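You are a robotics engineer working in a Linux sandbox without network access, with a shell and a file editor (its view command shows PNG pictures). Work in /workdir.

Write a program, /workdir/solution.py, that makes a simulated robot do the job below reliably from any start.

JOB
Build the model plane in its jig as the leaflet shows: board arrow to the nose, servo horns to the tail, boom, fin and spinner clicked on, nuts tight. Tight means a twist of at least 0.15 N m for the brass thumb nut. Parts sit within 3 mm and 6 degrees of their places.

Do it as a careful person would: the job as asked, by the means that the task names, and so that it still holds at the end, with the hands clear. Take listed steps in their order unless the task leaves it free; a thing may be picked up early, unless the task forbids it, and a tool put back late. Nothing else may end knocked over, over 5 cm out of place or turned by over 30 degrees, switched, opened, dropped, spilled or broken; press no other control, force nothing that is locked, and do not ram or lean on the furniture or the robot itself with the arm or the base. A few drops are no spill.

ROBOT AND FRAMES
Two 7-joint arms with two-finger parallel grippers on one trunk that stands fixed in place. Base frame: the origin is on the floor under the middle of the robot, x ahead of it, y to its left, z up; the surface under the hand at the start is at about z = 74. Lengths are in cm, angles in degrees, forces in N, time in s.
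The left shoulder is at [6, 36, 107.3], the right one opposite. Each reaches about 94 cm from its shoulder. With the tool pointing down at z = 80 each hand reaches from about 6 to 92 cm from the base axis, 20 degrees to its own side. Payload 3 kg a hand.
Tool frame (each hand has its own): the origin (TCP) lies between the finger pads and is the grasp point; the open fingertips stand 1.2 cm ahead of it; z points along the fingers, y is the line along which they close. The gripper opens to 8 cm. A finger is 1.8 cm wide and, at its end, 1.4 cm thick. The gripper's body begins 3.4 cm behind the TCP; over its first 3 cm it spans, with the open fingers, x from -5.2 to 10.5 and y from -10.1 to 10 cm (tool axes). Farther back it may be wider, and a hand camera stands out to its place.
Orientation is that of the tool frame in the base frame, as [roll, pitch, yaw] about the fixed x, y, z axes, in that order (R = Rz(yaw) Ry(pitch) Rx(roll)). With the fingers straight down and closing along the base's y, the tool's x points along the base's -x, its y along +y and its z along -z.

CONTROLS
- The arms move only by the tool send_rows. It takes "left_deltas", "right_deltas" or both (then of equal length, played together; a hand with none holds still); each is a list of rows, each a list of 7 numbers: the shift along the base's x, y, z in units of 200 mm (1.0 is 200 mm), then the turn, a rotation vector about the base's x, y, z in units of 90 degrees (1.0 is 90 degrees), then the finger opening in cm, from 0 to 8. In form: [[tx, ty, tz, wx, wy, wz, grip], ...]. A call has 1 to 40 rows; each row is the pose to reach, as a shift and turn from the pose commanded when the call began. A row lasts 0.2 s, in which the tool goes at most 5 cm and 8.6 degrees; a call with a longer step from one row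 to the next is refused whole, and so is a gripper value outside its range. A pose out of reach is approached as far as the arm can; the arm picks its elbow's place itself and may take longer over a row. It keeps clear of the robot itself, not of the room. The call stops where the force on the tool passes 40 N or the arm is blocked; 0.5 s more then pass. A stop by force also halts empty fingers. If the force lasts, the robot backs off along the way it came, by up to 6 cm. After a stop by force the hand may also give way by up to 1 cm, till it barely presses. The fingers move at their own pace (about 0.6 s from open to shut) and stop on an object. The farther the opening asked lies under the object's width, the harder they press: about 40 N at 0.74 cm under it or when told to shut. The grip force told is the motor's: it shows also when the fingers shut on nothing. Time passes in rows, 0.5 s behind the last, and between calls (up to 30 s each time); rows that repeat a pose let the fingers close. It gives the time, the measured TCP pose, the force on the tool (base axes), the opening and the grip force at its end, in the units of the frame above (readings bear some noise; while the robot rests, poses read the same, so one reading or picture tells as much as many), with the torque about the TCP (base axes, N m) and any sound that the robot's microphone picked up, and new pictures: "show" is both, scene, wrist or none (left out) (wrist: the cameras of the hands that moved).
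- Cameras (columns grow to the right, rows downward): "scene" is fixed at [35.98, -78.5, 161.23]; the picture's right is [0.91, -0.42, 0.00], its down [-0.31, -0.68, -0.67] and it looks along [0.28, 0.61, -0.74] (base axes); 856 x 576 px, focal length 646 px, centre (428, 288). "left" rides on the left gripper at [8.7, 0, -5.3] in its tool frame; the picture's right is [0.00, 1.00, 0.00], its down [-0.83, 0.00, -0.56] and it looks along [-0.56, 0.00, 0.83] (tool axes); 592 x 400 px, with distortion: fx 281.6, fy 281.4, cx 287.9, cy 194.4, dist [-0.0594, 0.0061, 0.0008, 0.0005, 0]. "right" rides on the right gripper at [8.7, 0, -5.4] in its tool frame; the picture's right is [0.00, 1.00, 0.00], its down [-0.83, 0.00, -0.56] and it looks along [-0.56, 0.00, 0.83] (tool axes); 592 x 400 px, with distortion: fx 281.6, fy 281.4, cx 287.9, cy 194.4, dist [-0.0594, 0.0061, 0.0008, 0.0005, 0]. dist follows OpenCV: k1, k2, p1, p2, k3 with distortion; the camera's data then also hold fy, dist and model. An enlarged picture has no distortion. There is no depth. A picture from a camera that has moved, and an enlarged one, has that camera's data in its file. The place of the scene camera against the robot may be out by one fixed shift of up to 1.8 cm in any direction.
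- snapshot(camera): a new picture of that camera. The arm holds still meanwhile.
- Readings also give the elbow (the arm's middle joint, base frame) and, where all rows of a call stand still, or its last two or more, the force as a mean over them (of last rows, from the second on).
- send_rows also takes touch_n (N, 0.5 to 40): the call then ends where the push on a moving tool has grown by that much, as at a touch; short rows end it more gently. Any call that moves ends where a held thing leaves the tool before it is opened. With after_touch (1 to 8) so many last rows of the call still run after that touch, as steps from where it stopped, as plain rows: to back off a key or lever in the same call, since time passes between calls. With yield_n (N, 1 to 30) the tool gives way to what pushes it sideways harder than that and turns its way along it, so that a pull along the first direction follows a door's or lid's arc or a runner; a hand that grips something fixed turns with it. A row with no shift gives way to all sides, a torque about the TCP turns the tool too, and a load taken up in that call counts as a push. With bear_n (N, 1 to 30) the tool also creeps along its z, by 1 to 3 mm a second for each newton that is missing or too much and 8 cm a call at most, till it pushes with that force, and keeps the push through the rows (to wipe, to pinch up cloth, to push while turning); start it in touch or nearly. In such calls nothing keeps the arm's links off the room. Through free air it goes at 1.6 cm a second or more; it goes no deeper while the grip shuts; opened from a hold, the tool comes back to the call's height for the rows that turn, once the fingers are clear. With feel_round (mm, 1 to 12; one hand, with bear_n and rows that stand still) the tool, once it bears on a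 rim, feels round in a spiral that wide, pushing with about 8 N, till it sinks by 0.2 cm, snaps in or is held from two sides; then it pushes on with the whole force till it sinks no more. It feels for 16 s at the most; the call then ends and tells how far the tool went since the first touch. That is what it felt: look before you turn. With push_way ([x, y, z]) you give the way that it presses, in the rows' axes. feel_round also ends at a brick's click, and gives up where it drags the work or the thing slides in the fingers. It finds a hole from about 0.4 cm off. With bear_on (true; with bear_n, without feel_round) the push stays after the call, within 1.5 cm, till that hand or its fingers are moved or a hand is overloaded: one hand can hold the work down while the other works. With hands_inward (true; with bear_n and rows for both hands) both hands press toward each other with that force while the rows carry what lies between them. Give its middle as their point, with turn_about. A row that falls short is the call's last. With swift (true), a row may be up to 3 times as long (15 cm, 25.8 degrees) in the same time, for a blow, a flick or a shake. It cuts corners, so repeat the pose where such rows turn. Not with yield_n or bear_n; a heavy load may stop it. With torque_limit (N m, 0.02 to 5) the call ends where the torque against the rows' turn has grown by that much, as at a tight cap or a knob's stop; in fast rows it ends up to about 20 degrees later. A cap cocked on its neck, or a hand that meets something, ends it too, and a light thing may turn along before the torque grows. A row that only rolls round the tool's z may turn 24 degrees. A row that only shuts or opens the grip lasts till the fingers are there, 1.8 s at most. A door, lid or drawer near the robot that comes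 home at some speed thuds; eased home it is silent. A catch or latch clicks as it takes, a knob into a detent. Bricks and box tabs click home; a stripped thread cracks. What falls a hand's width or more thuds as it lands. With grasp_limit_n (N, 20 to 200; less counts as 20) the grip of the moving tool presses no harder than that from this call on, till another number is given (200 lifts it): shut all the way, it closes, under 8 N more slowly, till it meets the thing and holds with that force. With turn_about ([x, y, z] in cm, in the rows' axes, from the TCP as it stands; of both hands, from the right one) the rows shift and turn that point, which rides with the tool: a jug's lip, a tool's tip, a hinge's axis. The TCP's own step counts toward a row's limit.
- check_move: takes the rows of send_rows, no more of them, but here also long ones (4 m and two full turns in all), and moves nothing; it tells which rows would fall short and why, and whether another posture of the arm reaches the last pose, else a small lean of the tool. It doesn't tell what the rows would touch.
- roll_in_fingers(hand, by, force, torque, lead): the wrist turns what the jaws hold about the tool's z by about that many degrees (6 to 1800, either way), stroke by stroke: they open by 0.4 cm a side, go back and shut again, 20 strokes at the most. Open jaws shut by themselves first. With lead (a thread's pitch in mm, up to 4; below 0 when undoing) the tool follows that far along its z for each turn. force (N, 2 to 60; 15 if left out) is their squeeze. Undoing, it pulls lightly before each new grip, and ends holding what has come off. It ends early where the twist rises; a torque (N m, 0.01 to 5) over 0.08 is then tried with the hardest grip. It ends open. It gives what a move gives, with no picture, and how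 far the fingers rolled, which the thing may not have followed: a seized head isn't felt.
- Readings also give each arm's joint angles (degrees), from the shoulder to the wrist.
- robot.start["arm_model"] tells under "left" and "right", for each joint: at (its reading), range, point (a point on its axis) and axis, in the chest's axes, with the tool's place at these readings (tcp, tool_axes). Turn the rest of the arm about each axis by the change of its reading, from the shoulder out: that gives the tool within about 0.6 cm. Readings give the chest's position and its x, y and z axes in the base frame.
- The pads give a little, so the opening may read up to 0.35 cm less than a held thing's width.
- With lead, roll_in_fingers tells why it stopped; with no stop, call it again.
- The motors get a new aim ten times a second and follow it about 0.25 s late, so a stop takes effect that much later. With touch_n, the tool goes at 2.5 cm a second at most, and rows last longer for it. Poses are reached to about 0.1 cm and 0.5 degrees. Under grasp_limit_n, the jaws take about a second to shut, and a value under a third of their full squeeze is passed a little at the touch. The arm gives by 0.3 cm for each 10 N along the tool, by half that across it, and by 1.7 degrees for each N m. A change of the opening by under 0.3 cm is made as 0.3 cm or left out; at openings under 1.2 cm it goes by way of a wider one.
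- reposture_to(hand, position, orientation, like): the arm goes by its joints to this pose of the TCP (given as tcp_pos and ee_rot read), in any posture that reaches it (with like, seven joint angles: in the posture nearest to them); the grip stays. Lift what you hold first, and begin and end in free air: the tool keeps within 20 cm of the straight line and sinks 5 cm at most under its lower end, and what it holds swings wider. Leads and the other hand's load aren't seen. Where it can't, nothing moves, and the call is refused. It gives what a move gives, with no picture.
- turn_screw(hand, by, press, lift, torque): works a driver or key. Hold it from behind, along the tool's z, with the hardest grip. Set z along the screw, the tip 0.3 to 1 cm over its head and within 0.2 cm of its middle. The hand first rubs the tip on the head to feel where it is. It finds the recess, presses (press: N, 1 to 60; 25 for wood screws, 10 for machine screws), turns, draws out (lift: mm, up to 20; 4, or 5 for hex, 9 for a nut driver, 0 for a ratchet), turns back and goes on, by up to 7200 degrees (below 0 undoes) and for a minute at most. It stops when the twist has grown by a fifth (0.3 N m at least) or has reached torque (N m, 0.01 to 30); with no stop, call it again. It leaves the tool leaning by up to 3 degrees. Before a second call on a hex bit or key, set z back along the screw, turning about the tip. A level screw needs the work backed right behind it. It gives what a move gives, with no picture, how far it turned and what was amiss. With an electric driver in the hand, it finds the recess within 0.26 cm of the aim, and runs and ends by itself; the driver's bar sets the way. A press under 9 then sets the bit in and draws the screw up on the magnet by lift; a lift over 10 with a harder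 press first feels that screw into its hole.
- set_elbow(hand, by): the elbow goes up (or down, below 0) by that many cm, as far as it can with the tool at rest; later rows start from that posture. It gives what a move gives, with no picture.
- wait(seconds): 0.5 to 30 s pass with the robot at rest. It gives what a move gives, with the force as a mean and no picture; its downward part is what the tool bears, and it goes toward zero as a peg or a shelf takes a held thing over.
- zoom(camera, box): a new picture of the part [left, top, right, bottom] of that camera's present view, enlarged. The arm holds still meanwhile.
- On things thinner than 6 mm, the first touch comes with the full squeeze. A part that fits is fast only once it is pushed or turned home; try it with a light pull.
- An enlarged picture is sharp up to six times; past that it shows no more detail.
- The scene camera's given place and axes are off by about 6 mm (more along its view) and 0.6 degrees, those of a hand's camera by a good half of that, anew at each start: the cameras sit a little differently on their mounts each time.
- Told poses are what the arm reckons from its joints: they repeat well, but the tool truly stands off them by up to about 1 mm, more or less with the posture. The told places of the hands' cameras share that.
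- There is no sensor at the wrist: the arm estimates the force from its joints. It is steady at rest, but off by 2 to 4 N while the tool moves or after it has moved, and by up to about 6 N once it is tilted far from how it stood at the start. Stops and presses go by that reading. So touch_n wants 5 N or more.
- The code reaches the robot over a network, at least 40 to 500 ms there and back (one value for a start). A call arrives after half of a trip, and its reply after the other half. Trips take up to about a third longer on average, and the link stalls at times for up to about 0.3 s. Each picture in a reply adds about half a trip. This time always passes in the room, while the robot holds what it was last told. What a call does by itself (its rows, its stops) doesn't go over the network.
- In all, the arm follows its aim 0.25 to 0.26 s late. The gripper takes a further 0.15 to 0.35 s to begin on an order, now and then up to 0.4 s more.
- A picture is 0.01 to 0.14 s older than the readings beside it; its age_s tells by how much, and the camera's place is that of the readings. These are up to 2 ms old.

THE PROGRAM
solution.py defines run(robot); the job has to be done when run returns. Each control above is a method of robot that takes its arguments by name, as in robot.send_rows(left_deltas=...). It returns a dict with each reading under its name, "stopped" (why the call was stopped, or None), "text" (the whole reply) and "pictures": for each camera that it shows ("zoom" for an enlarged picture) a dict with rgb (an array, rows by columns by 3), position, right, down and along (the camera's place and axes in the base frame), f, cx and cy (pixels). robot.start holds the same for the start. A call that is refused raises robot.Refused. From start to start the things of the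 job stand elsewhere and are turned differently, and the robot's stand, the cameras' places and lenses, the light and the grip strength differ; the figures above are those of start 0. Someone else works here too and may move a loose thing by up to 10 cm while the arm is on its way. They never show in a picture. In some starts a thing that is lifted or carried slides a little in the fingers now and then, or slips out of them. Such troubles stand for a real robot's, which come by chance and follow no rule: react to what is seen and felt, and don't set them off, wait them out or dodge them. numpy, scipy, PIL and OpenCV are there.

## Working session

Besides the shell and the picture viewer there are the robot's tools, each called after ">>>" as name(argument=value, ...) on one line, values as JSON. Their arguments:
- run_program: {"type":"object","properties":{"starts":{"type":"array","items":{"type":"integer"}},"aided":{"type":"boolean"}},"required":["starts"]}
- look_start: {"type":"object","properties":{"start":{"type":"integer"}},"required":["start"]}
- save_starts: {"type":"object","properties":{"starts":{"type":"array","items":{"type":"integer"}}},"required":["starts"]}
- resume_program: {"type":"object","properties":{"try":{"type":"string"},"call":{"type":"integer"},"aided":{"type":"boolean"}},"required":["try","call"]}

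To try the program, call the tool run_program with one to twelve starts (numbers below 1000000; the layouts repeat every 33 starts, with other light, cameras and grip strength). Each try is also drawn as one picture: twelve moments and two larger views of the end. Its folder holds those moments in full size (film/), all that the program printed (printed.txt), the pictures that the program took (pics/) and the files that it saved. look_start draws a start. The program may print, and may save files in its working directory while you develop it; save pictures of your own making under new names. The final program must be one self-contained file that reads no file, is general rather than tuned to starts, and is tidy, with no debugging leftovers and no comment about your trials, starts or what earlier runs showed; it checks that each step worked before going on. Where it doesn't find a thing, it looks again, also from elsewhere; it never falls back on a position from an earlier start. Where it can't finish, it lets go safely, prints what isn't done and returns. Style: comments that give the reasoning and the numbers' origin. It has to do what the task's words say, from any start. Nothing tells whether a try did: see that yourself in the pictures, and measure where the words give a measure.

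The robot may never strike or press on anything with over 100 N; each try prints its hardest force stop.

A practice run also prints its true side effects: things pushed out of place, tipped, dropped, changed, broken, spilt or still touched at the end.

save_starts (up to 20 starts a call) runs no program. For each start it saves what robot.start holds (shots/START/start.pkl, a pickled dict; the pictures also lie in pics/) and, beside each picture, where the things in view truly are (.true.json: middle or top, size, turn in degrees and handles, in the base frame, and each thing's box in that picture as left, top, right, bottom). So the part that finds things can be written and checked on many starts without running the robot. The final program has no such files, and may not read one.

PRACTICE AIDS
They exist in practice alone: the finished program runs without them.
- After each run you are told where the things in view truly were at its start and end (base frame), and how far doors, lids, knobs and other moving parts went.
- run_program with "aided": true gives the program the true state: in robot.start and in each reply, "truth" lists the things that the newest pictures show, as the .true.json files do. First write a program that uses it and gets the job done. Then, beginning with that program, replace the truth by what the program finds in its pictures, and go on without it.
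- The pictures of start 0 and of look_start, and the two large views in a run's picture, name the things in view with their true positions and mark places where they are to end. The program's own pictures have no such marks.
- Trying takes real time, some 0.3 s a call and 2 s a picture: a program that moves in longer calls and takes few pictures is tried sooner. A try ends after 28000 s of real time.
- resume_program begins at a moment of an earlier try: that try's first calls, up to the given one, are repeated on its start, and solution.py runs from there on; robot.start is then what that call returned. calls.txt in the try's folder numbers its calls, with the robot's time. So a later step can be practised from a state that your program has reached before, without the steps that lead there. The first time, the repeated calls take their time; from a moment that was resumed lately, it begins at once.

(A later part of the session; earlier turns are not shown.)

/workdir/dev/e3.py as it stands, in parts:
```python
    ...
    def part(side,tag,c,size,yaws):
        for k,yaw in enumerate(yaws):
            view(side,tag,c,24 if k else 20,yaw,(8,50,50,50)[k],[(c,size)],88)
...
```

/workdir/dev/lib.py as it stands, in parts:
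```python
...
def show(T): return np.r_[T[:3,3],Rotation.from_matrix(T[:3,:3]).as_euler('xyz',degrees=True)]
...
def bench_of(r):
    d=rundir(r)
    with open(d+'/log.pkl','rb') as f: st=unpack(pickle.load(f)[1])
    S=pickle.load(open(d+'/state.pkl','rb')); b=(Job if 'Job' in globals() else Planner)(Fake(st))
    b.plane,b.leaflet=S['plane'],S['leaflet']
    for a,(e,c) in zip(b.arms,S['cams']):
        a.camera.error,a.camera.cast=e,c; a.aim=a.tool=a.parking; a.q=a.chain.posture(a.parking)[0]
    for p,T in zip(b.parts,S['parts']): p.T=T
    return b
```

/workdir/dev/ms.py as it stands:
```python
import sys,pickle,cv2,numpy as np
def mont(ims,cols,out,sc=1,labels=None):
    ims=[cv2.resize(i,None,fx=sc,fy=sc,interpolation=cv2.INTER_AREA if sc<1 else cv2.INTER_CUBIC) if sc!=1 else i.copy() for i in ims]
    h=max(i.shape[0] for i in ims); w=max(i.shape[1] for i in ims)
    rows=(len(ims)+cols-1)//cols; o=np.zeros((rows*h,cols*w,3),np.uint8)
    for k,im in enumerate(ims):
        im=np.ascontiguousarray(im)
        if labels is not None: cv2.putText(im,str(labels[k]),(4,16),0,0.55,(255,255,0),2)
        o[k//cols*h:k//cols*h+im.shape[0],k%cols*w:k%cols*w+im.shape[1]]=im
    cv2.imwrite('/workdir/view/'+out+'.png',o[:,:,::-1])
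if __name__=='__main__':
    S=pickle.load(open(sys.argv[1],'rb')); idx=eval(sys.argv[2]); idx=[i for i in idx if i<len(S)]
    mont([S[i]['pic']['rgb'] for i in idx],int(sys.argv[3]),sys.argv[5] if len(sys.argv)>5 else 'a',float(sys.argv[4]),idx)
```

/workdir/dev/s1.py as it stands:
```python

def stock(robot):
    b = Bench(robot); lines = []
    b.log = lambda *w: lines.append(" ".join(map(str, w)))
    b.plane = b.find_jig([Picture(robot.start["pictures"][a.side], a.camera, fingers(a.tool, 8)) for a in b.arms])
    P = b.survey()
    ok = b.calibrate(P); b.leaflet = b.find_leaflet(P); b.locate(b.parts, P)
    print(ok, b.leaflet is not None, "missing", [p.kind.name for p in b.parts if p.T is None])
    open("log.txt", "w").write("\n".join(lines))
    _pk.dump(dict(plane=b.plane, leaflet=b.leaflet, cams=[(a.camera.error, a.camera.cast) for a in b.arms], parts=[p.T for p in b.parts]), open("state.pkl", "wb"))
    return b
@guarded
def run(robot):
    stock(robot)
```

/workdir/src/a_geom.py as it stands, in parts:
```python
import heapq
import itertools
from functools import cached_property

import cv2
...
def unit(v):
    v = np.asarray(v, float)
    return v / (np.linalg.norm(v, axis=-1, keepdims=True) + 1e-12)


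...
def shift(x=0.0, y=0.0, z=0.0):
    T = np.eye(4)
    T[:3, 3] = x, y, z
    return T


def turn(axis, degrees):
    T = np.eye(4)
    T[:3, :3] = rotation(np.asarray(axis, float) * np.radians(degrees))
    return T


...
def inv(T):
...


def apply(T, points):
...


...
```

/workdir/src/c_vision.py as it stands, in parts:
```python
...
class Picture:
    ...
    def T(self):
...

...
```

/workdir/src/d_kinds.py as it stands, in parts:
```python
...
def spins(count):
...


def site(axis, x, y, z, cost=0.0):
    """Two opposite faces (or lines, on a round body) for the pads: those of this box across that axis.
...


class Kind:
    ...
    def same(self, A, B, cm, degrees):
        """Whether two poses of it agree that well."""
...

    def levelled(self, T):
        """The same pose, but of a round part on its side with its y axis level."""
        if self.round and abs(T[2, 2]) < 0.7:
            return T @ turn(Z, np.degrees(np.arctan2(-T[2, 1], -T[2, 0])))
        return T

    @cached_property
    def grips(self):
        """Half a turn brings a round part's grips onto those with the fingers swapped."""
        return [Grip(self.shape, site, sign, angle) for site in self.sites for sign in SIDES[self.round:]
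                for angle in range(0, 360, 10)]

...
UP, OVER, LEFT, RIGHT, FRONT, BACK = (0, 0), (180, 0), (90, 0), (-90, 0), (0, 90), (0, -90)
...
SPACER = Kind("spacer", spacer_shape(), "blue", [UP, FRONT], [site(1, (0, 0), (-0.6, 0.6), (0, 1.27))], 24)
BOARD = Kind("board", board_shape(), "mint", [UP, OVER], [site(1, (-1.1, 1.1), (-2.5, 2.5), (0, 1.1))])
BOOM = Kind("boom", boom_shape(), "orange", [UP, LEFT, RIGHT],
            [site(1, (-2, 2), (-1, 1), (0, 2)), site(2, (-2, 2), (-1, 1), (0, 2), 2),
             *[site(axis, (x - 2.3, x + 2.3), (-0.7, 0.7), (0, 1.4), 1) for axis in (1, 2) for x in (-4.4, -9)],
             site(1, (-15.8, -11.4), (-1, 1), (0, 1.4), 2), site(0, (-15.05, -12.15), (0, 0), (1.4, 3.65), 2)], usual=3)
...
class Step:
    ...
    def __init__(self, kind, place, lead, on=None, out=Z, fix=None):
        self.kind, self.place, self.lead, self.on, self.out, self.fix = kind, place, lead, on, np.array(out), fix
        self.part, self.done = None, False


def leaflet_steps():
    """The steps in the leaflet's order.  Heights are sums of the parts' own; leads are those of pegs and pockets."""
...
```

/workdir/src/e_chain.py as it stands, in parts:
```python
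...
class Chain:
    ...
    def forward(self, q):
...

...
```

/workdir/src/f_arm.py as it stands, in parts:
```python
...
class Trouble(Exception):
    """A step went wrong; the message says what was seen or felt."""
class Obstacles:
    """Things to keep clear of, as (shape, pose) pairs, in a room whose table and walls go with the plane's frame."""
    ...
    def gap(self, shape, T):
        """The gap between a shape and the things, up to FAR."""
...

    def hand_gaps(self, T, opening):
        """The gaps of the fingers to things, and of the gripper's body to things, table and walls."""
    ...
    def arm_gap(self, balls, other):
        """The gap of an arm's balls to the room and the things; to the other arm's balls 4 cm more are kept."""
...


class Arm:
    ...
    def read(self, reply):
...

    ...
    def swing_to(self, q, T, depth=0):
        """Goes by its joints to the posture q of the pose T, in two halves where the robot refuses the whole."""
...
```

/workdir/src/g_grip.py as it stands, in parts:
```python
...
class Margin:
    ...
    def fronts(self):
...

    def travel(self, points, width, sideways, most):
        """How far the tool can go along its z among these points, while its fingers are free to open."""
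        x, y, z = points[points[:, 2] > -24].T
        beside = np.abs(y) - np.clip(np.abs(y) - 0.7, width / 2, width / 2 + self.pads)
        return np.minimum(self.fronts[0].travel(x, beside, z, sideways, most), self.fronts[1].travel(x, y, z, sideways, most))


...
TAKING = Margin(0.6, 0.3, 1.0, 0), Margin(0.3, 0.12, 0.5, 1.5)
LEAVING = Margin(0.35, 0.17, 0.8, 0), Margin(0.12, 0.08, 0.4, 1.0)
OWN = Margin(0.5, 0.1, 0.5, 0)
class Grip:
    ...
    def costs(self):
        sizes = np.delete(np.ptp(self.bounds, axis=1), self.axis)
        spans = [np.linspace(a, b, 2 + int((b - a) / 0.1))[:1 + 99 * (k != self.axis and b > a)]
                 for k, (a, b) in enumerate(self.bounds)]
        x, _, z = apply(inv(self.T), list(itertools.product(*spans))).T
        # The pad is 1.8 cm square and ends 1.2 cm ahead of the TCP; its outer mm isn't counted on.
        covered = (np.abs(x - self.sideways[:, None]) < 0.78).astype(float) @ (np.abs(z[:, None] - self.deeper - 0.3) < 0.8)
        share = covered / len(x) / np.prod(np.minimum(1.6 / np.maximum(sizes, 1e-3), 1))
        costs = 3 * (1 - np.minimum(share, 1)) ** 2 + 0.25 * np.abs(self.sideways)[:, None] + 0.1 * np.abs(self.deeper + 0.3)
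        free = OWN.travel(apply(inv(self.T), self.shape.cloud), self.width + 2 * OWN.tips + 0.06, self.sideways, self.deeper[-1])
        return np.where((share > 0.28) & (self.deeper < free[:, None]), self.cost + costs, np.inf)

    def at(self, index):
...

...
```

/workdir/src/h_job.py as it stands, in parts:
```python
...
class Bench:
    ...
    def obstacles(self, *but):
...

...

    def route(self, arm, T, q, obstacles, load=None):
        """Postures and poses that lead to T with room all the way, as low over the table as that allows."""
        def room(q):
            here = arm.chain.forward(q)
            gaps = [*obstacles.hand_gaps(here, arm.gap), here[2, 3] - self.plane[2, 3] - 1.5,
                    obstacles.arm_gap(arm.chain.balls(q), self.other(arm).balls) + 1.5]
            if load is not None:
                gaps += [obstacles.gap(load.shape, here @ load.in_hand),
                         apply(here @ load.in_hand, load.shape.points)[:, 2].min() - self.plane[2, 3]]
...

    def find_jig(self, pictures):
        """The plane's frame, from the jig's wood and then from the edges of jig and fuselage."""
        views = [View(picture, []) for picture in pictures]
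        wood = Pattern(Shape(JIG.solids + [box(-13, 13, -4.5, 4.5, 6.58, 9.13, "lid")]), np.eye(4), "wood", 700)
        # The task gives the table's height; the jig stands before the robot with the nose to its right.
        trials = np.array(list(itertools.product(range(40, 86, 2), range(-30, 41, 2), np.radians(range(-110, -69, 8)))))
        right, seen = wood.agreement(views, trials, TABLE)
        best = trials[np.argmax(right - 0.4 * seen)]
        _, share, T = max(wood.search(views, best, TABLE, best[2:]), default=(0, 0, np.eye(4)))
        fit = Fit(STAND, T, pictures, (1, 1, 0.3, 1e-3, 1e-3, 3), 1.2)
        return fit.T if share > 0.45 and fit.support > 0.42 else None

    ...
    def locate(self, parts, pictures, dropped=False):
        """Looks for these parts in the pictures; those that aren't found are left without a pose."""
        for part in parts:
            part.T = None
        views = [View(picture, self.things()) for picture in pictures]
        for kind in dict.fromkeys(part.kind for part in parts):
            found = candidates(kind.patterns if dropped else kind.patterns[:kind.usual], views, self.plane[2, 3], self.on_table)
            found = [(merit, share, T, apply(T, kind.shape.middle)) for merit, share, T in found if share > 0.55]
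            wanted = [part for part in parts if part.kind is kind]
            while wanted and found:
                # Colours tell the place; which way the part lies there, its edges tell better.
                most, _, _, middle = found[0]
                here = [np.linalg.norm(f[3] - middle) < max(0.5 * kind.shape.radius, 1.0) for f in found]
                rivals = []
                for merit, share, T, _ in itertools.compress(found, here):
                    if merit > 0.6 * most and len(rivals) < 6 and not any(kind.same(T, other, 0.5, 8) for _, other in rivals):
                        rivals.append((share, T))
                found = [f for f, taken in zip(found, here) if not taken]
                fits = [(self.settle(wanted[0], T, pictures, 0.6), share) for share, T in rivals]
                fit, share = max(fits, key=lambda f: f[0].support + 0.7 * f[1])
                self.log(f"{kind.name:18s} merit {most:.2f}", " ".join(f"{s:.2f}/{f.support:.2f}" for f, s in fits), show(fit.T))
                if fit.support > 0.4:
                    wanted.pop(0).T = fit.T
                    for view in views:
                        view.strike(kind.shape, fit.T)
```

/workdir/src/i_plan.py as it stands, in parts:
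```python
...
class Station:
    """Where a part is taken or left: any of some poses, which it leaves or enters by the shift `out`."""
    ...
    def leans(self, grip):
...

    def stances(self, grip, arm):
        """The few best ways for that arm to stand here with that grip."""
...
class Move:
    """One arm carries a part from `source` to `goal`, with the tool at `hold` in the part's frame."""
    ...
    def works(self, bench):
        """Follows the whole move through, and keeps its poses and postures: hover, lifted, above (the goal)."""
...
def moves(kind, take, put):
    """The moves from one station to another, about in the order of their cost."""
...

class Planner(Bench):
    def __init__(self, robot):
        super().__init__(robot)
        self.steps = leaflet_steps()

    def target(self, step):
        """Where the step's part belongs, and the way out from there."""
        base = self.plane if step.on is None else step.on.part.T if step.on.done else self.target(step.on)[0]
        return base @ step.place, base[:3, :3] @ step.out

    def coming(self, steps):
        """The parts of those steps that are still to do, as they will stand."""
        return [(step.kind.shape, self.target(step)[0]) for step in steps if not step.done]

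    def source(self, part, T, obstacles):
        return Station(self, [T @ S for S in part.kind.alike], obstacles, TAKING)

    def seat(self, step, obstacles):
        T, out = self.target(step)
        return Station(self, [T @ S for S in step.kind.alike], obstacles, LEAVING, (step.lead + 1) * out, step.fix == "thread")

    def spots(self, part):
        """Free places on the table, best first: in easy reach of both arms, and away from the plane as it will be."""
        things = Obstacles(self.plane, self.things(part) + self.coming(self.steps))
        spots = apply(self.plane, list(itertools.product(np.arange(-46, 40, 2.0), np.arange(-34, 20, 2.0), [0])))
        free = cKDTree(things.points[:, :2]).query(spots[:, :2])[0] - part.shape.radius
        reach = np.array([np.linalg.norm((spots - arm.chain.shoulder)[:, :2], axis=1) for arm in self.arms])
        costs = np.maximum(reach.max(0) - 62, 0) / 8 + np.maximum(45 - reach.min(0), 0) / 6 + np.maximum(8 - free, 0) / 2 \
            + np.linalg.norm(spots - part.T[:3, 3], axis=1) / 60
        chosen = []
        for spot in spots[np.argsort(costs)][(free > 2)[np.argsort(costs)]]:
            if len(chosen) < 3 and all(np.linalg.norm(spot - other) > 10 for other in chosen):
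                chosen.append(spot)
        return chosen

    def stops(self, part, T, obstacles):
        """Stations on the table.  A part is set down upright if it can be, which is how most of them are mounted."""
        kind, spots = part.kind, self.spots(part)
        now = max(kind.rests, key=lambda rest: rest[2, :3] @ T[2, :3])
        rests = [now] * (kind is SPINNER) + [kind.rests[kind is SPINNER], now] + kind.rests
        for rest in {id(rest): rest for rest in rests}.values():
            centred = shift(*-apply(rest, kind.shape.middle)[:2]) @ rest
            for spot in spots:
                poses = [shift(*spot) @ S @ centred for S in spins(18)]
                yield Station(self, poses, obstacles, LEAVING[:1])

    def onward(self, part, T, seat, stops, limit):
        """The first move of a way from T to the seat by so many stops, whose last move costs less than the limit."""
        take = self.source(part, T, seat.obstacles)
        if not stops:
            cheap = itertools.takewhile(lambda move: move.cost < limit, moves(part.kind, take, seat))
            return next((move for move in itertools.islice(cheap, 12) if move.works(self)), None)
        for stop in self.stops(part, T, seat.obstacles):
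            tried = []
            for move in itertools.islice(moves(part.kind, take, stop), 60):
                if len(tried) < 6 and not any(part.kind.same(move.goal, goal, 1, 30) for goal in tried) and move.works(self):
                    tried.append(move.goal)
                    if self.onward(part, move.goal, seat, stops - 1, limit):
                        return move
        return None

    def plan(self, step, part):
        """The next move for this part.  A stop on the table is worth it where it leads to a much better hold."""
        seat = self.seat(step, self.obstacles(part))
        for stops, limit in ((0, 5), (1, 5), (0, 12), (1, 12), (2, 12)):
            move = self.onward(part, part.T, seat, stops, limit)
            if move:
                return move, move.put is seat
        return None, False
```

```bash
cd /workdir; rm -f .gitignore; mv src/h_job.py src/h_bench.py; mkdir -p bak; python - <<'EOF'
p='src/h_bench.py'; s=open(p).read()
a=s.index("    def route(self"); b=s.index("    def find_jig")
s=s[:a]+'''    def room(self, arm, T, q, obstacles, opening, load=None):
        """The least gap round an arm in this posture, while the other is parked; `load` is (shape, pose in the tool)."""
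        other = self.other(arm)
        # The balls are generous, and the fingertips end 1.2 cm ahead of the TCP.
        gaps = [*obstacles.hand_gaps(T, opening), T[2, 3] - self.plane[2, 3] - 1.2,
                obstacles.arm_gap(arm.chain.balls(q), other.balls(other.parked)) + 1.5]
        if load is not None:
            shape, place = load[0], T @ load[1]
            gaps += [obstacles.gap(shape, place), apply(place, shape.points)[:, 2].min() - self.plane[2, 3]]
        return min(gaps)

    def route(self, arm, start, end, obstacles, opening, load=None):
        """(Pose, posture) pairs that lead from start to end with room all the way, as low as that allows; or None."""
        def raised(T, q, z):
            # Far out, the arm can only rise by drawing in as well.
            for back in (0, 3, 6, 10):
                high = shift(*back * unit((arm.chain.shoulder - T[:3, 3]) * (1, 1, 0)) + (0, 0, z - T[2, 3])) @ T
                posture = arm.chain.posture(high, q)[0]
                if posture is not None:
                    return high, posture
            return None, None

        first, last = (self.room(arm, *stance, obstacles, opening, load) for stance in (start, end))
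        for z in self.plane[2, 3] + np.array([0, 12, 16, 20, 25, 30, 36]):
            way = [start] + [raised(T, q, z) for T, q in (start, end) if z > T[2, 3] + 1] + [end]
            if any(q is None for _, q in way):
                continue
            path = np.vstack([np.linspace(a, b, int(np.abs(b - a)[:6].sum() / 3 + abs(b - a)[6] / 8) + 2)
                              for (_, a), (_, b) in zip(way, way[1:])])
            # The robot's path between two postures is known to about a cm; at the ends it is exact.
            wanted = np.minimum(first - 0.2 + 0.15 * np.arange(len(path)), last - 0.2 + 0.15 * np.arange(len(path))[::-1])
            if all(self.room(arm, arm.chain.forward(path[k]), path[k], obstacles, opening, load) > min(wanted[k], 2.0)
                   for k in np.argsort(np.arange(len(path)) % 5, kind="stable")):
                return way[1:]
        return None

    def travel(self, arm, T, q=None, part=None):
        """Takes the arm, and the part that it may hold, through free air to the pose T."""
        q = arm.chain.posture(T)[0] if q is None else q
        load = None if part is None else (part.shape, part.in_hand)
        way = q is not None and self.route(arm, (arm.tool, arm.q), (T, q), self.obstacles(part), arm.gap, load)
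        if not way:
            raise Trouble(f"no free way for the {arm.side} arm")
        for place, posture in way:
            arm.swing_to(posture, place)

    def park(self, arm):
        if np.linalg.norm((arm.tool - arm.parking)[:3, 3]) > 1:
            self.travel(arm, arm.parking, arm.parked)

'''+s[b:]
open(p,'w').write(s)
EOF
grep -c heapq src/a_geom.py; grep -c "def balls" src/f_arm.py; timeout 550 python dev/g2.py 017_start0
```

```text
1
1
servo      0.7s  | r c4.0 w1.3+0.6/0.2 +30>+30 h[-1.11  0.    2.6 ]
servo      0.5s  | l c1.2 w1.3+1.2/0.2 -0>-0 h[-0.   0.   2.3]
receiver   0.6s  | l c0.8 w4.0+1.2/0.7 +0>-0 h[-0.  0.  2.]
battery    1.0s  | l c1.1 w3.0+1.2/0.7 -10>-10 h[-0.21  0.    2.31]
spacer     1.2s  | r c1.5 w1.2+1.2/0.2 -0>+0 h[-0.3   0.    1.57]
spacer     1.3s  | l c1.7 w1.2+1.2/0.2 -0>-0 h[0.3  0.   1.57]
spacer     0.3s  | l c0.3 w1.2+1.2/0.7 +0>+0 h[-0.    0.    1.47]
spacer     0.5s  | l c0.3 w1.2+1.2/0.7 -0>-0 h[-0.    0.    1.37]
board      0.3s  FAIL
boom       0.6s  | l c2.1 w2.9+1.2/0.7 +10>+10 h[-13.6    0.06   2.88]
tailplane  0.2s  | l c0.5 w1.6+1.2/0.7 -0>+0 h[-0.    0.    1.65]
fin       116.4s  FAIL
red-tippe  0.3s  | r c0.8 w1.8+1.2/0.7 +0>+0 h[-0.   0.   3.2]
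green-tip  0.3s  | r c0.4 w4.8+1.2/0.7 +0>+0 h[ 0.   -0.17  2.25]
bridge     0.4s  | r c2.4 w2.6+1.2/0.7 -0>-0 h[0.   4.7  1.49]
thumb nut  1.9s  FAIL
thumb nut  2.2s  FAIL
motor      1.2s  FAIL
```

```bash
cd /workdir; cat > dev/g3.py <<'EOF'
exec(open('/workdir/dev/lib.py').read())
r,n=sys.argv[1],int(sys.argv[2]); b=bench_of(r)
for st in b.steps[:n]:
    p=[p for p in b.parts if p.kind is st.kind and not p.mounted][0]; p.T=b.target(st)[0]; p.mounted=True; st.part=p; st.done=True
st=b.steps[n]; p=[p for p in b.parts if p.kind is st.kind and not p.mounted][0]
print(st.kind.name,show(inv(b.plane)@p.T),p.T[:3,3]); ob=b.obstacles(p)
for name,S in (('take',b.source(p,p.T,ob)),('seat',b.seat(st,ob))):
    out=[]
    for g in st.kind.grips:
        if S.leans(g).min()<np.inf and g.costs.min()<np.inf:
            n=[len(S.stances(g,a)) for a in b.arms]; c=min((g.costs+s.crowding).min() for s in S.known[g])
            if c<np.inf: out.append(f"{g.axis}:{np.degrees(np.arccos(-g.T[2,2])):.0f}:{c:.1f}:{n[0]}{n[1]}")
    print(name,len(out),' '.join(out[:40]))
EOF
python dev/g3.py 017_start0 8; python dev/g3.py 017_start0 11;  python dev/g3.py 017_start0 18; python dev/g3.py 017_start0 19
```

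```text
board [  8.46   9.44  -0.12   0.05   0.02 135.82] [ 71.45 -16.97  73.88]
take 0 
seat 13 1:30:1.2:11 1:20:1.0:11 1:10:1.0:11 1:0:1.0:11 1:10:1.0:11 1:20:1.1:11 1:30:1.6:11 1:20:1.0:11 1:10:1.0:11 1:0:1.0:11 1:10:1.0:11 1:20:1.1:11 1:30:2.2:11
fin [  16.12  -26.23    0.88   96.46    0.03 -153.81] [ 35.79 -24.64  74.87]
take 33 0:150:2.8:10 0:140:0.6:10 0:130:0.6:10 0:120:0.5:11 0:110:0.3:11 0:100:0.1:11 0:90:0.2:11 0:80:0.3:11 0:70:0.5:11 0:60:3.0:11 0:130:1.4:10 0:120:0.5:11 0:110:0.3:11 0:100:0.1:11 0:90:0.2:11 0:80:0.3:11 0:70:0.5:11 0:60:0.6:11 0:50:0.6:11 2:90:3.8:11 2:90:3.2:11 2:90:2.6:11 2:90:2.3:11 2:90:2.6:11 2:90:3.2:11 2:90:3.6:01 2:90:3.8:11 2:90:3.2:11 2:90:2.6:11 2:90:2.3:11 2:90:2.6:11 2:90:3.2:11 2:90:3.6:01
seat 22 0:40:1.7:10 0:30:1.6:10 0:30:1.6:11 0:40:2.7:11 1:90:0.3:10 1:80:0.5:10 1:70:0.7:10 1:60:0.9:10 1:50:1.4:10 1:40:2.1:10 1:30:1.4:11 1:40:2.8:11 1:90:1.5:10 1:80:0.5:10 1:70:0.7:10 1:60:1.4:10 1:10:2.0:11 1:20:1.0:11 1:30:1.0:11 1:40:0.9:11 1:50:0.8:11 1:60:1.8:11
propeller [-38.77  22.97  -0.16   0.05  -0.03 -60.55] [84.98 30.26 73.84]
take 16 1:40:1.6:10 1:30:1.5:00 1:20:1.2:10 1:10:0.9:10 1:0:0.6:20 1:10:0.9:10 1:20:1.2:10 1:30:1.5:00 1:30:1.5:00 1:20:1.2:10 1:10:0.9:10 1:0:0.6:20 1:10:0.9:10 1:20:1.2:10 1:30:1.5:00 1:40:1.6:10
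seat 20 1:40:0.6:01 1:30:0.6:01 1:20:0.4:01 1:0:0.4:01 1:10:0.4:01 1:20:0.4:01 1:30:0.6:01 1:40:0.6:01 1:50:0.9:01 1:60:0.7:01 1:60:0.7:01 1:50:0.9:01 1:40:0.6:01 1:30:0.6:01 1:20:0.4:01 1:10:0.4:01 1:0:0.4:01 1:20:0.4:01 1:30:0.6:01 1:40:0.6:01
spinner [ 15.61  -7.53   1.23 180.    83.28 -96.84] [ 54.49 -24.13  75.23]
take 5 1:130:2.8:11 1:120:2.8:11 1:120:3.1:11 1:130:2.8:11 1:140:3.1:11
seat 13 1:80:1.9:00 1:70:0.1:03 1:60:0.0:03 1:50:0.0:03 1:40:0.0:03 1:30:0.0:03 1:20:0.0:03 1:10:0.0:03 1:0:0.0:03 1:20:0.0:03 1:30:0.0:03 1:40:0.0:03 1:50:0.7:03
```

```bash
cd /workdir; cat >> dev/g3.py <<'EOF'
if len(sys.argv)>3:
    for g in st.kind.grips[:36]:
        if S.leans(g).min()<np.inf:
            T=S.poses[0]@g.T; loc=apply(inv(T),S.points); m=LEAVING[1]; x,y,z=loc[loc[:,2]>-24].T
            beside=np.abs(y)-np.clip(np.abs(y)-.7,g.width/2,g.width/2+m.pads)
            own=OWN.travel(apply(inv(g.T),g.shape.cloud),g.width+.26,g.sideways,g.deeper[-1])
            print(g.T[:3,2],g.T[2,0].round(2),'own %.2f'%own[7],'cost %.1f'%g.costs.min(),'f %.2f p %.2f'%(m.fronts[0].travel(x,beside,z,g.sideways,g.deeper[-1])[7],m.fronts[1].travel(x,y,z,g.sideways,g.deeper[-1])[7]),g.deeper[np.isfinite(g.costs[7])][:1])
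EOF
python dev/g3.py 017_start0 11 1 | tail -19 | cut -c1-100
```

```text
[0. 1. 0.] -1.0 own -0.15 cost 0.0 f -2.08 p -4.61 [-1.6]
[ 0. -1.  0.] 1.0 own -0.15 cost 0.0 f -2.08 p -4.61 [-1.6]
[-0.   -0.98 -0.17] 0.98 own -0.27 cost 0.0 f -1.95 p -3.02 [-1.51]
[-0.   -0.94 -0.34] 0.94 own -0.38 cost 0.0 f -1.79 p -2.40 [-1.49]
[-0.   -0.87 -0.5 ] 0.87 own -2.00 cost 0.2 f -1.41 p -1.59 []
[-0.   -0.77 -0.64] 0.77 own -2.14 cost 0.4 f -1.25 p -0.02 []
[-0.   -0.64 -0.77] 0.64 own -2.50 cost 0.4 f -1.10 p 1.53 []
[-0.   -0.5  -0.87] 0.5 own -3.17 cost 0.8 f -0.95 p 2.34 []
[-0.   -0.34 -0.94] 0.34 own -4.41 cost 1.8 f -0.81 p 2.23 []
[-0.   -0.17 -0.98] 0.17 own -7.78 cost inf f -0.73 p 2.10 []
[-0. -0. -1.] 0.0 own -8.60 cost inf f -0.58 p 1.95 []
[ 0.    0.17 -0.98] -0.17 own -7.70 cost inf f -0.73 p 2.10 []
[ 0.    0.34 -0.94] -0.34 own -4.33 cost inf f -0.81 p 2.23 []
[ 0.    0.5  -0.87] -0.5 own -3.31 cost inf f -0.95 p 2.34 []
[ 0.    0.64 -0.77] -0.64 own -2.69 cost inf f -1.10 p 2.37 []
[ 0.    0.77 -0.64] -0.77 own -2.29 cost 0.4 f -1.25 p 2.31 []
[ 0.    0.87 -0.5 ] -0.87 own -1.96 cost 0.2 f -1.41 p 1.66 []
[ 0.    0.94 -0.34] -0.94 own -1.80 cost 0.1 f -1.79 p 1.23 []
[ 0.    0.98 -0.17] -0.98 own -0.27 cost 0.0 f -1.95 p -1.21 [-1.51]
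```

```bash
cd /workdir; python - <<'EOF'
p='src/i_plan.py'; s=open(p).read()
a=s.index("class Planner(Bench):")
s=s[:a]+'''class Planner(Bench):
    def __init__(self, robot):
        super().__init__(robot)
        self.steps, spare = leaflet_steps(), list(self.parts)
        for step in self.steps:
            step.part = spare.pop([part.kind for part in spare].index(step.kind))

    def target(self, step):
        """Where the step's part belongs, and the way out from there."""
        base = self.plane if step.on is None else step.on.part.T if step.on.part.mounted else self.target(step.on)[0]
        return base @ step.place, base[:3, :3] @ step.out

    def coming(self, steps):
        """The parts of those steps that are still to do, as they will stand."""
        return [(step.kind.shape, self.target(step)[0]) for step in steps if not step.part.mounted]

    def source(self, part, T, obstacles):
        return Station(self, [T @ S for S in part.kind.alike], obstacles, TAKING)

    def seat(self, step, obstacles, short=0.0):
        """The station at the step's place, or `short` of it for a grip that can't go the whole way."""
        T, out = self.target(step)
        return Station(self, [shift(*short * out) @ T @ S for S in step.kind.alike], obstacles, LEAVING,
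                       (step.lead + 1 - short) * out, step.fix == "thread")

    def spots(self, part):
        """Free places on the table, best first: in easy reach of both arms, and away from the plane as it will be."""
        things = Obstacles(self.plane, self.things(part) + self.coming(self.steps))
        spots = apply(self.plane, list(itertools.product(np.arange(-46, 40, 2.0), np.arange(-36 + part.shape.radius, 20, 2), [0])))
        free = cKDTree(things.points[:, :2]).query(spots[:, :2])[0] - part.shape.radius
        reach = np.array([np.linalg.norm((spots - arm.chain.shoulder)[:, :2], axis=1) for arm in self.arms])
        costs = np.maximum(reach.max(0) - 62, 0) / 8 + np.maximum(45 - reach.min(0), 0) / 6 + np.maximum(9 - free, 0) / 2 \\
            + np.linalg.norm(spots - part.T[:3, 3], axis=1) / 60
        chosen = []
        for spot in spots[np.argsort(costs)][(free > 2)[np.argsort(costs)]]:
            if len(chosen) < 2 and all(np.linalg.norm(spot - other) > 12 for other in chosen):
                chosen.append(spot)
        return chosen

    def stops(self, part, obstacles):
        """Stations on the table, for each way that the part can lie."""
        stations = []
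        for spot in self.spots(part):
            for rest in part.kind.rests:
                poses = [shift(*spot) @ S @ shift(*-apply(rest, part.shape.middle)[:2]) @ rest for S in spins(18)]
                stations.append(Station(self, poses, obstacles, LEAVING[:1]))
        return stations

    def onward(self, part, take, via, seats, count, limit):
        """The first move of a way to one of the seats by `count` of the stops, whose last move costs under the limit."""
        if not count:
            for seat in seats:
                cheap = itertools.takewhile(lambda move: move.cost < limit, moves(part.kind, take, seat))
                sound = (move for move in cheap if move.cost + 3 * move.grip.cost < limit)
                for move in itertools.islice(sound, 12):
                    if move.works(self):
                        return move
            return None
        for stop in via:
            tried = []
            for move in itertools.islice(moves(part.kind, take, stop), 80):
                if len(tried) < 5 and time.process_time() < self.patience \\
                        and not any(part.kind.same(move.goal, goal, 1, 50) for goal in tried) and move.works(self):
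                    tried.append(move.goal)
                    there = self.source(part, move.goal, (stop if count > 1 else seats[0]).obstacles)
                    if self.onward(part, there, via, seats, count - 1, limit):
                        return move
        return None

    def plan(self, step):
        """The next move for the step's part and whether it mounts it, as things will stand at the step's turn."""
        part, earlier = step.part, self.steps[:self.steps.index(step)]
        now = self.obstacles(part)
        then = Obstacles(self.plane, self.things(part, *[s.part for s in earlier if not s.part.mounted]) + self.coming(earlier))
        seats = [self.seat(step, then, short) for short in (0, 0.55) if step.lead > short + 0.5 and not (short and step.fix == "thread")]
        # A part that lies where the plane will grow has to go elsewhere first.
        ahead = self.coming(earlier)
        in_way = ahead and Obstacles(self.plane, ahead).gap(part.shape, part.T) < 1.5
        takes, via = (self.source(part, part.T, then), self.source(part, part.T, now)), self.stops(part, now)
        # A stop on the table is worth it where it leads to a much better hold.
        for count, limit in ((0, 5), (1, 5), (0, 14), (1, 14), (2, 14)):
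            self.patience = time.process_time() + 12
            move = (count or not in_way) and self.onward(part, takes[count > 0], via, seats, count, limit)
            if move:
                return move, not count
        return None, False
'''
open(p,'w').write(s)
p='src/a_geom.py'; s=open(p).read()
s=s.replace("import itertools\n","import itertools\nimport time\n"); open(p,'w').write(s)
p='src/d_kinds.py'; s=open(p).read()
s=s.replace("        self.part, self.done = None, False","        self.part = None")
s=s.replace('''[site(1, (-1.1, 1.1), (-2.5, 2.5), (0, 1.1))])''','''
             [site(1, (-1.1, 1.1), (-2.5, 2.5), (0, 1.1)),
              *[site(0, (-1.1, 1.1), (y - 0.25, y + 0.25), (0.16, 1.1), 2) for y in (-2.25, 2.25)]])''').replace("[UP, OVER], \n","[UP, OVER],\n")
s=s.replace('''    def levelled(self, T):
        """The same pose, but of a round part on its side with its y axis level."""
        if self.round and abs(T[2, 2]) < 0.7:
            return T @ turn(Z, np.degrees(np.arctan2(-T[2, 1], -T[2, 0])))
        return T
''','''    def levelled(self, T):
        """The same pose, but of a round part on its side with its y axis level."""
        if self.round and abs(T[2, 2]) < 0.7:
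            return T @ turn(Z, np.degrees(np.arctan2(-T[2, 1], -T[2, 0])))
        return T

    def grounded(self, T, z):
        """The pose raised or lowered to rest on the level z."""
        return shift(0, 0, z - apply(T, self.shape.points)[:, 2].min()) @ T
''')
open(p,'w').write(s)
p='src/h_bench.py'; s=open(p).read()
s=s.replace("wanted.pop(0).T = fit.T","wanted.pop(0).T = kind.grounded(fit.T, self.plane[2, 3])"); open(p,'w').write(s)
p='src/g_grip.py'; s=open(p).read()
s=s.replace('''    def travel(self, points, width, sideways, most):
        """How far the tool can go along its z among these points, while its fingers are free to open."""
        x, y, z = points[points[:, 2] > -24].T
        beside = np.abs(y) - np.clip(np.abs(y) - 0.7, width / 2, width / 2 + self.pads)''','''    def travel(self, points, width, sideways, most, give=0.17):
        """How far the tool can go along its z among these points, while its fingers are free to open, and to
        squeeze till the pads have given."""
        x, y, z = points[points[:, 2] > -24].T
        beside = np.abs(y) - np.clip(np.abs(y) - 0.7, width / 2 - give, width / 2 + self.pads)''')
s=s.replace("self.width + 2 * OWN.tips + 0.06, self.sideways, self.deeper[-1])","self.width, self.sideways, self.deeper[-1], -OWN.tips - 0.04)")
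open(p,'w').write(s)
p='dev/lib.py'; s=open(p).read()
s=s.replace("for p,T in zip(b.parts,S['parts']): p.T=T","for p,T in zip(b.parts,S['parts']): p.T=None if T is None else p.kind.grounded(T,b.plane[2,3])"); open(p,'w').write(s)
EOF
cat > dev/g2.py <<'EOF'
exec(open('/workdir/dev/lib.py').read())
def desc(m):
    t=lambda T:'%+.0f'%(np.degrees(np.arccos(np.clip(-T[2,2],-1,1)))*(1 if T[2,0]>=0 else -1))
    return f"{m.arm.side[0]} c{m.cost:.1f} w{m.grip.width:.1f}+{m.opening-m.grip.width:.1f}/{m.release-m.grip.width:.1f} {t(m.source@m.hold)}>{t(m.goal@m.hold)} h{m.hold[:3,3]}"
def sim(r,verbose):
    b=bench_of(r); out=[]; t0=time.time(); total=0; bad=set()
    def go(st,mount):
        nonlocal total
        p=st.part
        if p.T is None or st in bad: bad.add(st); return
        line=''; t=time.time(); n=0; at=show(inv(b.plane)@p.T); at=np.r_[apply(inv(b.plane),apply(p.T,p.shape.middle))[:2],at[5]].round()
        for k in range(4):
            m,final=b.plan(st)
            if m is None: line+=' FAIL'; bad.add(st); break
            if final and not mount: break
            line+=' | '+desc(m); p.T=m.goal; n+=1
            if final: break
        total+=n
        if not final or n>2 or m.cost>5 or time.time()-t>15: out.append(f"{st.kind.name}{at}:{n}{'FAIL' if not final else ' c%.1f'%m.cost} {time.time()-t:.0f}s")
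        if verbose and line: print(f"{st.kind.name[:9]:9s} {time.time()-t:4.1f}s",line,flush=True)
    for i,st in enumerate(b.steps):
        if st.kind is BOOM:
            for later in b.steps[i+1:]: go(later,False)
        go(st,True); st.part.T=b.target(st)[0]; st.part.mounted=True
    print(r,'%.0fs'%(time.time()-t0),total,'moves',' '.join(out),flush=True)
for r in sys.argv[1:]: sim(r,len(sys.argv)==2)
EOF
timeout 550 python dev/g2.py 017_start0; python dev/build.py s1.py
```

```text
servo      0.7s  | r c4.1 w1.3+0.6/0.2 +30>+30 h[-1.16  0.    2.68]
servo      0.5s  | l c1.2 w1.3+1.2/0.2 -0>-0 h[-0.   0.   2.3]
receiver   0.5s  | l c0.8 w4.0+1.2/0.7 +0>-0 h[-0.  0.  2.]
battery    0.9s  | l c1.1 w3.0+1.2/0.7 -10>-10 h[-0.21  0.    2.31]
spacer     1.2s  | r c1.5 w1.2+1.2/0.2 -0>+0 h[-0.3   0.    1.57]
spacer     1.4s  | l c1.7 w1.2+1.2/0.2 -0>-0 h[0.3  0.   1.57]
spacer     0.4s  | l c0.3 w1.2+1.2/0.7 +0>+0 h[-0.    0.    1.42]
spacer     0.6s  | l c0.4 w1.2+1.2/0.7 -0>-0 h[-0.    0.    1.42]
board      4.5s  | r c4.6 w2.2+0.6/0.7 +20>+20 h[ 0.   -2.71  1.61] | l c1.5 w5.0+1.2/0.2 -0>-0 h[-0.   0.   1.4]
fin       20.2s  FAIL
thumb nut  1.8s  | r c0.7 w2.4+1.2/0.7 +0>-0 h[-0.    0.    1.42]
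thumb nut 13.0s  FAIL
motor      1.4s  | r c2.8 w2.8+0.6/0.7 +20>+20 h[0.64 0.   3.07]
propeller 33.4s  FAIL
spinner   37.0s  FAIL
boom       3.7s  | l c2.1 w2.9+1.2/0.7 +10>+10 h[-13.6    0.06   2.88] | r c0.0 w2.0+1.2/0.7 +0>+0 h[-0.    0.    1.45]
tailplane  0.2s  | l c0.5 w1.6+1.2/0.7 -0>+0 h[-0.    0.    1.65]
red-tippe  0.3s  | r c0.8 w1.8+1.2/0.7 +0>+0 h[-0.   0.   3.2]
green-tip  0.4s  | r c0.4 w4.8+1.2/0.7 +0>+0 h[ 0.   -0.17  2.25]
bridge     0.5s  | r c3.6 w2.6+0.6/0.7 +20>+20 h[ 0.   -1.48  1.56]
thumb nut  0.6s  | l c0.1 w2.4+1.2/0.7 -0>-0 h[-0.    0.    1.42]
motor      0.3s  | r c1.6 w2.8+1.2/0.7 +40>-50 h[-0.21  0.    2.58]
017_start0 125s 20 moves fin[  15.  -22. -154.]:0FAIL 20s thumb nut[ -10.   -9. -157.]:0FAIL 13s propeller[-39.  23. -61.]:0FAIL 33s spinner[ 16.  -6. -97.]:0FAIL 37s
1691 lines
```

```bash
cd /workdir; cat > dev/g3.py <<'EOF'
exec(open('/workdir/dev/g2.py').read().split("def sim")[0])
import collections
r,n=sys.argv[1],int(sys.argv[2]); b=bench_of(r)
for st in b.steps[:min(n,9)]: st.part.T=b.target(st)[0]; st.part.mounted=True
st=b.steps[n]; p=st.part
print(st.kind.name,show(inv(b.plane)@p.T),p.T[:3,3])
C=collections.Counter(); W=Move.works
def works(m,bench):
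    m.above=m.lifted=0; ok=W(m,bench)
    C[('seat' if len(m.put.margins)>1 else 'stop', 'ok' if ok else 'ends' if m.above==0 else 'above' if not m.above else 'lift' if not m.lifted else 'route')]+=1
    if sum(C.values())<6: print(desc(m),ok)
    return ok
Move.works=works
t=time.time(); m,f=b.plan(st); print(m and desc(m),f,dict(C),'%.0fs'%(time.time()-t))
if len(sys.argv)>3:
  then=Obstacles(b.plane,b.things(p,*[s.part for s in b.steps[9:n]])+b.coming(b.steps[:n]))
  for name,S in (('take',b.source(p,p.T,b.obstacles(p))),('seat',b.seat(st,then)),('short',b.seat(st,then,.55))):
    out=[]
    for g in st.kind.grips:
        if S.leans(g).min()<np.inf and g.costs.min()<np.inf:
            k=[len(S.stances(g,a)) for a in b.arms]; c=min((g.costs+s.crowding).min() for s in S.known[g])
            if c<np.inf: out.append(f"{g.axis}:{np.degrees(np.arccos(-g.T[2,2])):.0f}{'+' if g.T[2,0]>0 else '-'}:{c:.1f}:{k[0]}{k[1]}")
    print(name,len(out),' '.join(out[:24]))
EOF
python dev/g3.py 017_start0 11 1; python dev/g3.py 017_start0 16 1; python dev/g3.py 017_start0 18 1; python dev/g3.py 017_start0 19 1
```

```text
fin [  16.12  -26.23    1.05   96.46    0.03 -153.81] [ 35.79 -24.64  75.05]
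l c2.8 w4.4+1.2/0.7 +46>-50 h[0.   1.17 1.15] False
l c0.0 w4.4+1.2/0.7 +4>+4 h[0.   0.45 0.62] True
l c0.0 w4.4+1.2/0.7 +4>+4 h[0.   0.45 0.62] True
l c3.2 w4.4+1.2/0.7 +46>-50 h[0.   1.17 1.15] False
r c0.2 w4.4+1.2/0.7 +4>+4 h[0.   0.45 0.62] False
None False {('seat', 'ends'): 62, ('stop', 'ok'): 83, ('stop', 'ends'): 25} 21s
take 33 0:150+:2.5:10 0:140+:0.4:10 0:130+:0.3:10 0:120+:0.3:11 0:110+:0.1:11 0:100+:0.0:11 0:90+:0.0:11 0:80+:0.1:11 0:70+:0.3:11 0:60+:2.6:11 0:130-:1.0:10 0:120-:0.3:11 0:110-:0.1:11 0:100-:0.0:11 0:90-:0.0:11 0:80-:0.1:11 0:70-:0.3:11 0:60-:0.3:11 0:50-:0.4:11 2:90-:3.8:11 2:90-:3.2:11 2:90-:2.6:11 2:90-:2.3:11 2:90-:2.6:11
seat 23 0:40+:1.7:10 0:30+:1.6:10 0:60-:2.6:11 0:30+:1.6:11 0:40+:1.7:11 1:90+:0.3:10 1:80+:0.5:10 1:70+:0.7:10 1:60+:0.9:10 1:50+:1.6:10 1:40+:2.1:10 1:30-:1.4:11 1:40-:2.8:11 1:90-:1.5:10 1:80-:0.5:10 1:70-:0.7:10 1:60-:1.4:10 1:10+:2.0:11 1:20+:1.0:11 1:30+:1.0:11 1:40+:0.9:11 1:50+:0.8:11 1:60+:1.8:11
short 36 0:60+:2.3:00 0:50+:1.2:10 0:40+:0.8:10 0:30+:0.8:10 0:20+:1.8:10 0:50-:0.5:11 0:60-:0.3:11 0:70-:0.1:11 0:80-:0.0:00 0:80-:0.0:00 0:70-:0.1:00 0:60-:0.8:00 0:50-:1.2:10 0:20+:1.8:11 0:30+:0.8:11 0:40+:0.8:11 0:50+:0.5:11 0:60+:2.3:11 1:90+:0.0:10 1:80+:0.0:10 1:70+:0.1:10 1:60+:0.2:10 1:50+:0.6:10 1:40+:1.7:10
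thumb nut [  -9.55   -8.57    0.     -0.02   -0.03 -156.96] [53.44  1.03 74.  ]
r c2.3 w2.4+0.6/0.7 -20>-20 h[-0.45  0.    1.64] False
r c2.3 w2.4+0.6/0.7 -20>-20 h[-0.45  0.    1.64] False
r c2.3 w2.4+0.6/0.7 -20>-20 h[-0.45  0.    1.64] False
r c2.3 w2.4+0.6/0.7 -20>-20 h[-0.45  0.    1.64] False
r c2.3 w2.4+0.6/0.7 -20>-20 h[-0.45  0.    1.64] False
None False {('stop', 'route'): 60} 13s
take 2 1:20-:1.8:11 1:50+:2.5:11
seat 1 1:0-:0.0:55
short 1 1:0-:0.0:55
propeller [-38.77  22.97   0.     0.05  -0.03 -60.55] [84.98 30.26 74.  ]
l c0.7 w1.5+1.2/0.7 -10>-10 h[-0.18  0.    1.53] True
r c2.4 w1.5+1.2/0.7 +40>-50 h[-0.22  0.    1.73] False
r c2.4 w1.5+1.2/0.7 +40>-50 h[0.22 0.   1.73] False
r c2.4 w1.5+1.2/0.7 +40>-50 h[-0.22  0.    1.73] False
r c2.4 w1.5+1.2/0.7 +40>-50 h[0.22 0.   1.73] False
None False {('stop', 'ok'): 10, ('seat', 'route'): 216} 49s
take 16 1:40+:0.7:10 1:30+:0.7:10 1:20+:0.7:10 1:10+:0.6:10 1:0+:0.4:20 1:10-:0.6:10 1:20-:0.7:10 1:30-:0.7:10 1:30-:0.7:10 1:20-:0.7:10 1:10-:0.6:10 1:0-:0.4:20 1:10+:0.6:10 1:20+:0.7:10 1:30+:0.7:10 1:40+:0.7:10
seat 20 1:40+:1.0:01 1:30+:0.8:01 1:20+:0.6:01 1:0+:0.4:01 1:10-:0.4:01 1:20-:0.6:01 1:30-:0.8:01 1:40-:1.0:01 1:50-:1.0:01 1:60-:0.8:01 1:60-:0.8:01 1:50-:1.0:01 1:40-:1.0:01 1:30-:0.8:01 1:20-:0.6:01 1:10-:0.4:01 1:0-:0.4:01 1:20+:0.6:01 1:30+:0.8:01 1:40+:1.0:01
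short 20 1:40+:0.1:01 1:30+:0.0:01 1:20+:0.0:01 1:0+:0.0:01 1:10-:0.0:01 1:20-:0.0:01 1:30-:0.0:01 1:40-:0.1:01 1:50-:0.1:01 1:60-:0.1:01 1:60-:0.1:01 1:50-:0.1:01 1:40-:0.1:01 1:30-:0.0:01 1:20-:0.0:01 1:10-:0.0:01 1:0-:0.0:01 1:20+:0.0:01 1:30+:0.0:01 1:40+:0.1:01
spinner [ 15.61  -7.53   1.23 180.    83.28 -96.84] [ 54.49 -24.13  75.22]
l c3.6 w2.2+0.6/0.7 -33>-33 h[-0.76  0.   -0.34] False
l c3.6 w2.2+0.6/0.7 -33>-33 h[-0.76  0.   -0.34] False
l c3.8 w2.2+0.6/0.7 -33>-33 h[-0.76  0.   -0.34] False
l c4.0 w2.2+0.6/0.7 -33>-33 h[-0.76  0.   -0.34] False
l c4.2 w2.2+0.6/0.7 -27>-23 h[-1.15  0.    0.18] False
None False {('stop', 'route'): 172} 35s
take 6 1:130-:2.8:22 1:120-:2.8:11 1:120+:2.8:11 1:130+:1.8:22 1:140+:0.1:22 1:150+:1.7:11
seat 13 1:80-:1.9:00 1:70-:0.1:03 1:60-:0.0:03 1:50-:0.0:03 1:40-:0.0:03 1:30-:0.0:03 1:20-:0.0:03 1:10-:0.0:03 1:0-:0.0:03 1:20+:0.0:03 1:30+:0.0:03 1:40+:0.0:03 1:50+:0.7:03
short 14 1:80-:0.6:01 1:70-:0.0:03 1:60-:0.0:03 1:50-:0.0:03 1:40-:0.0:03 1:30-:0.0:03 1:20-:0.0:03 1:10-:0.0:03 1:0-:0.0:03 1:20+:0.0:03 1:30+:0.0:03 1:40+:0.0:03 1:50+:0.1:03 1:60+:1.7:02
```

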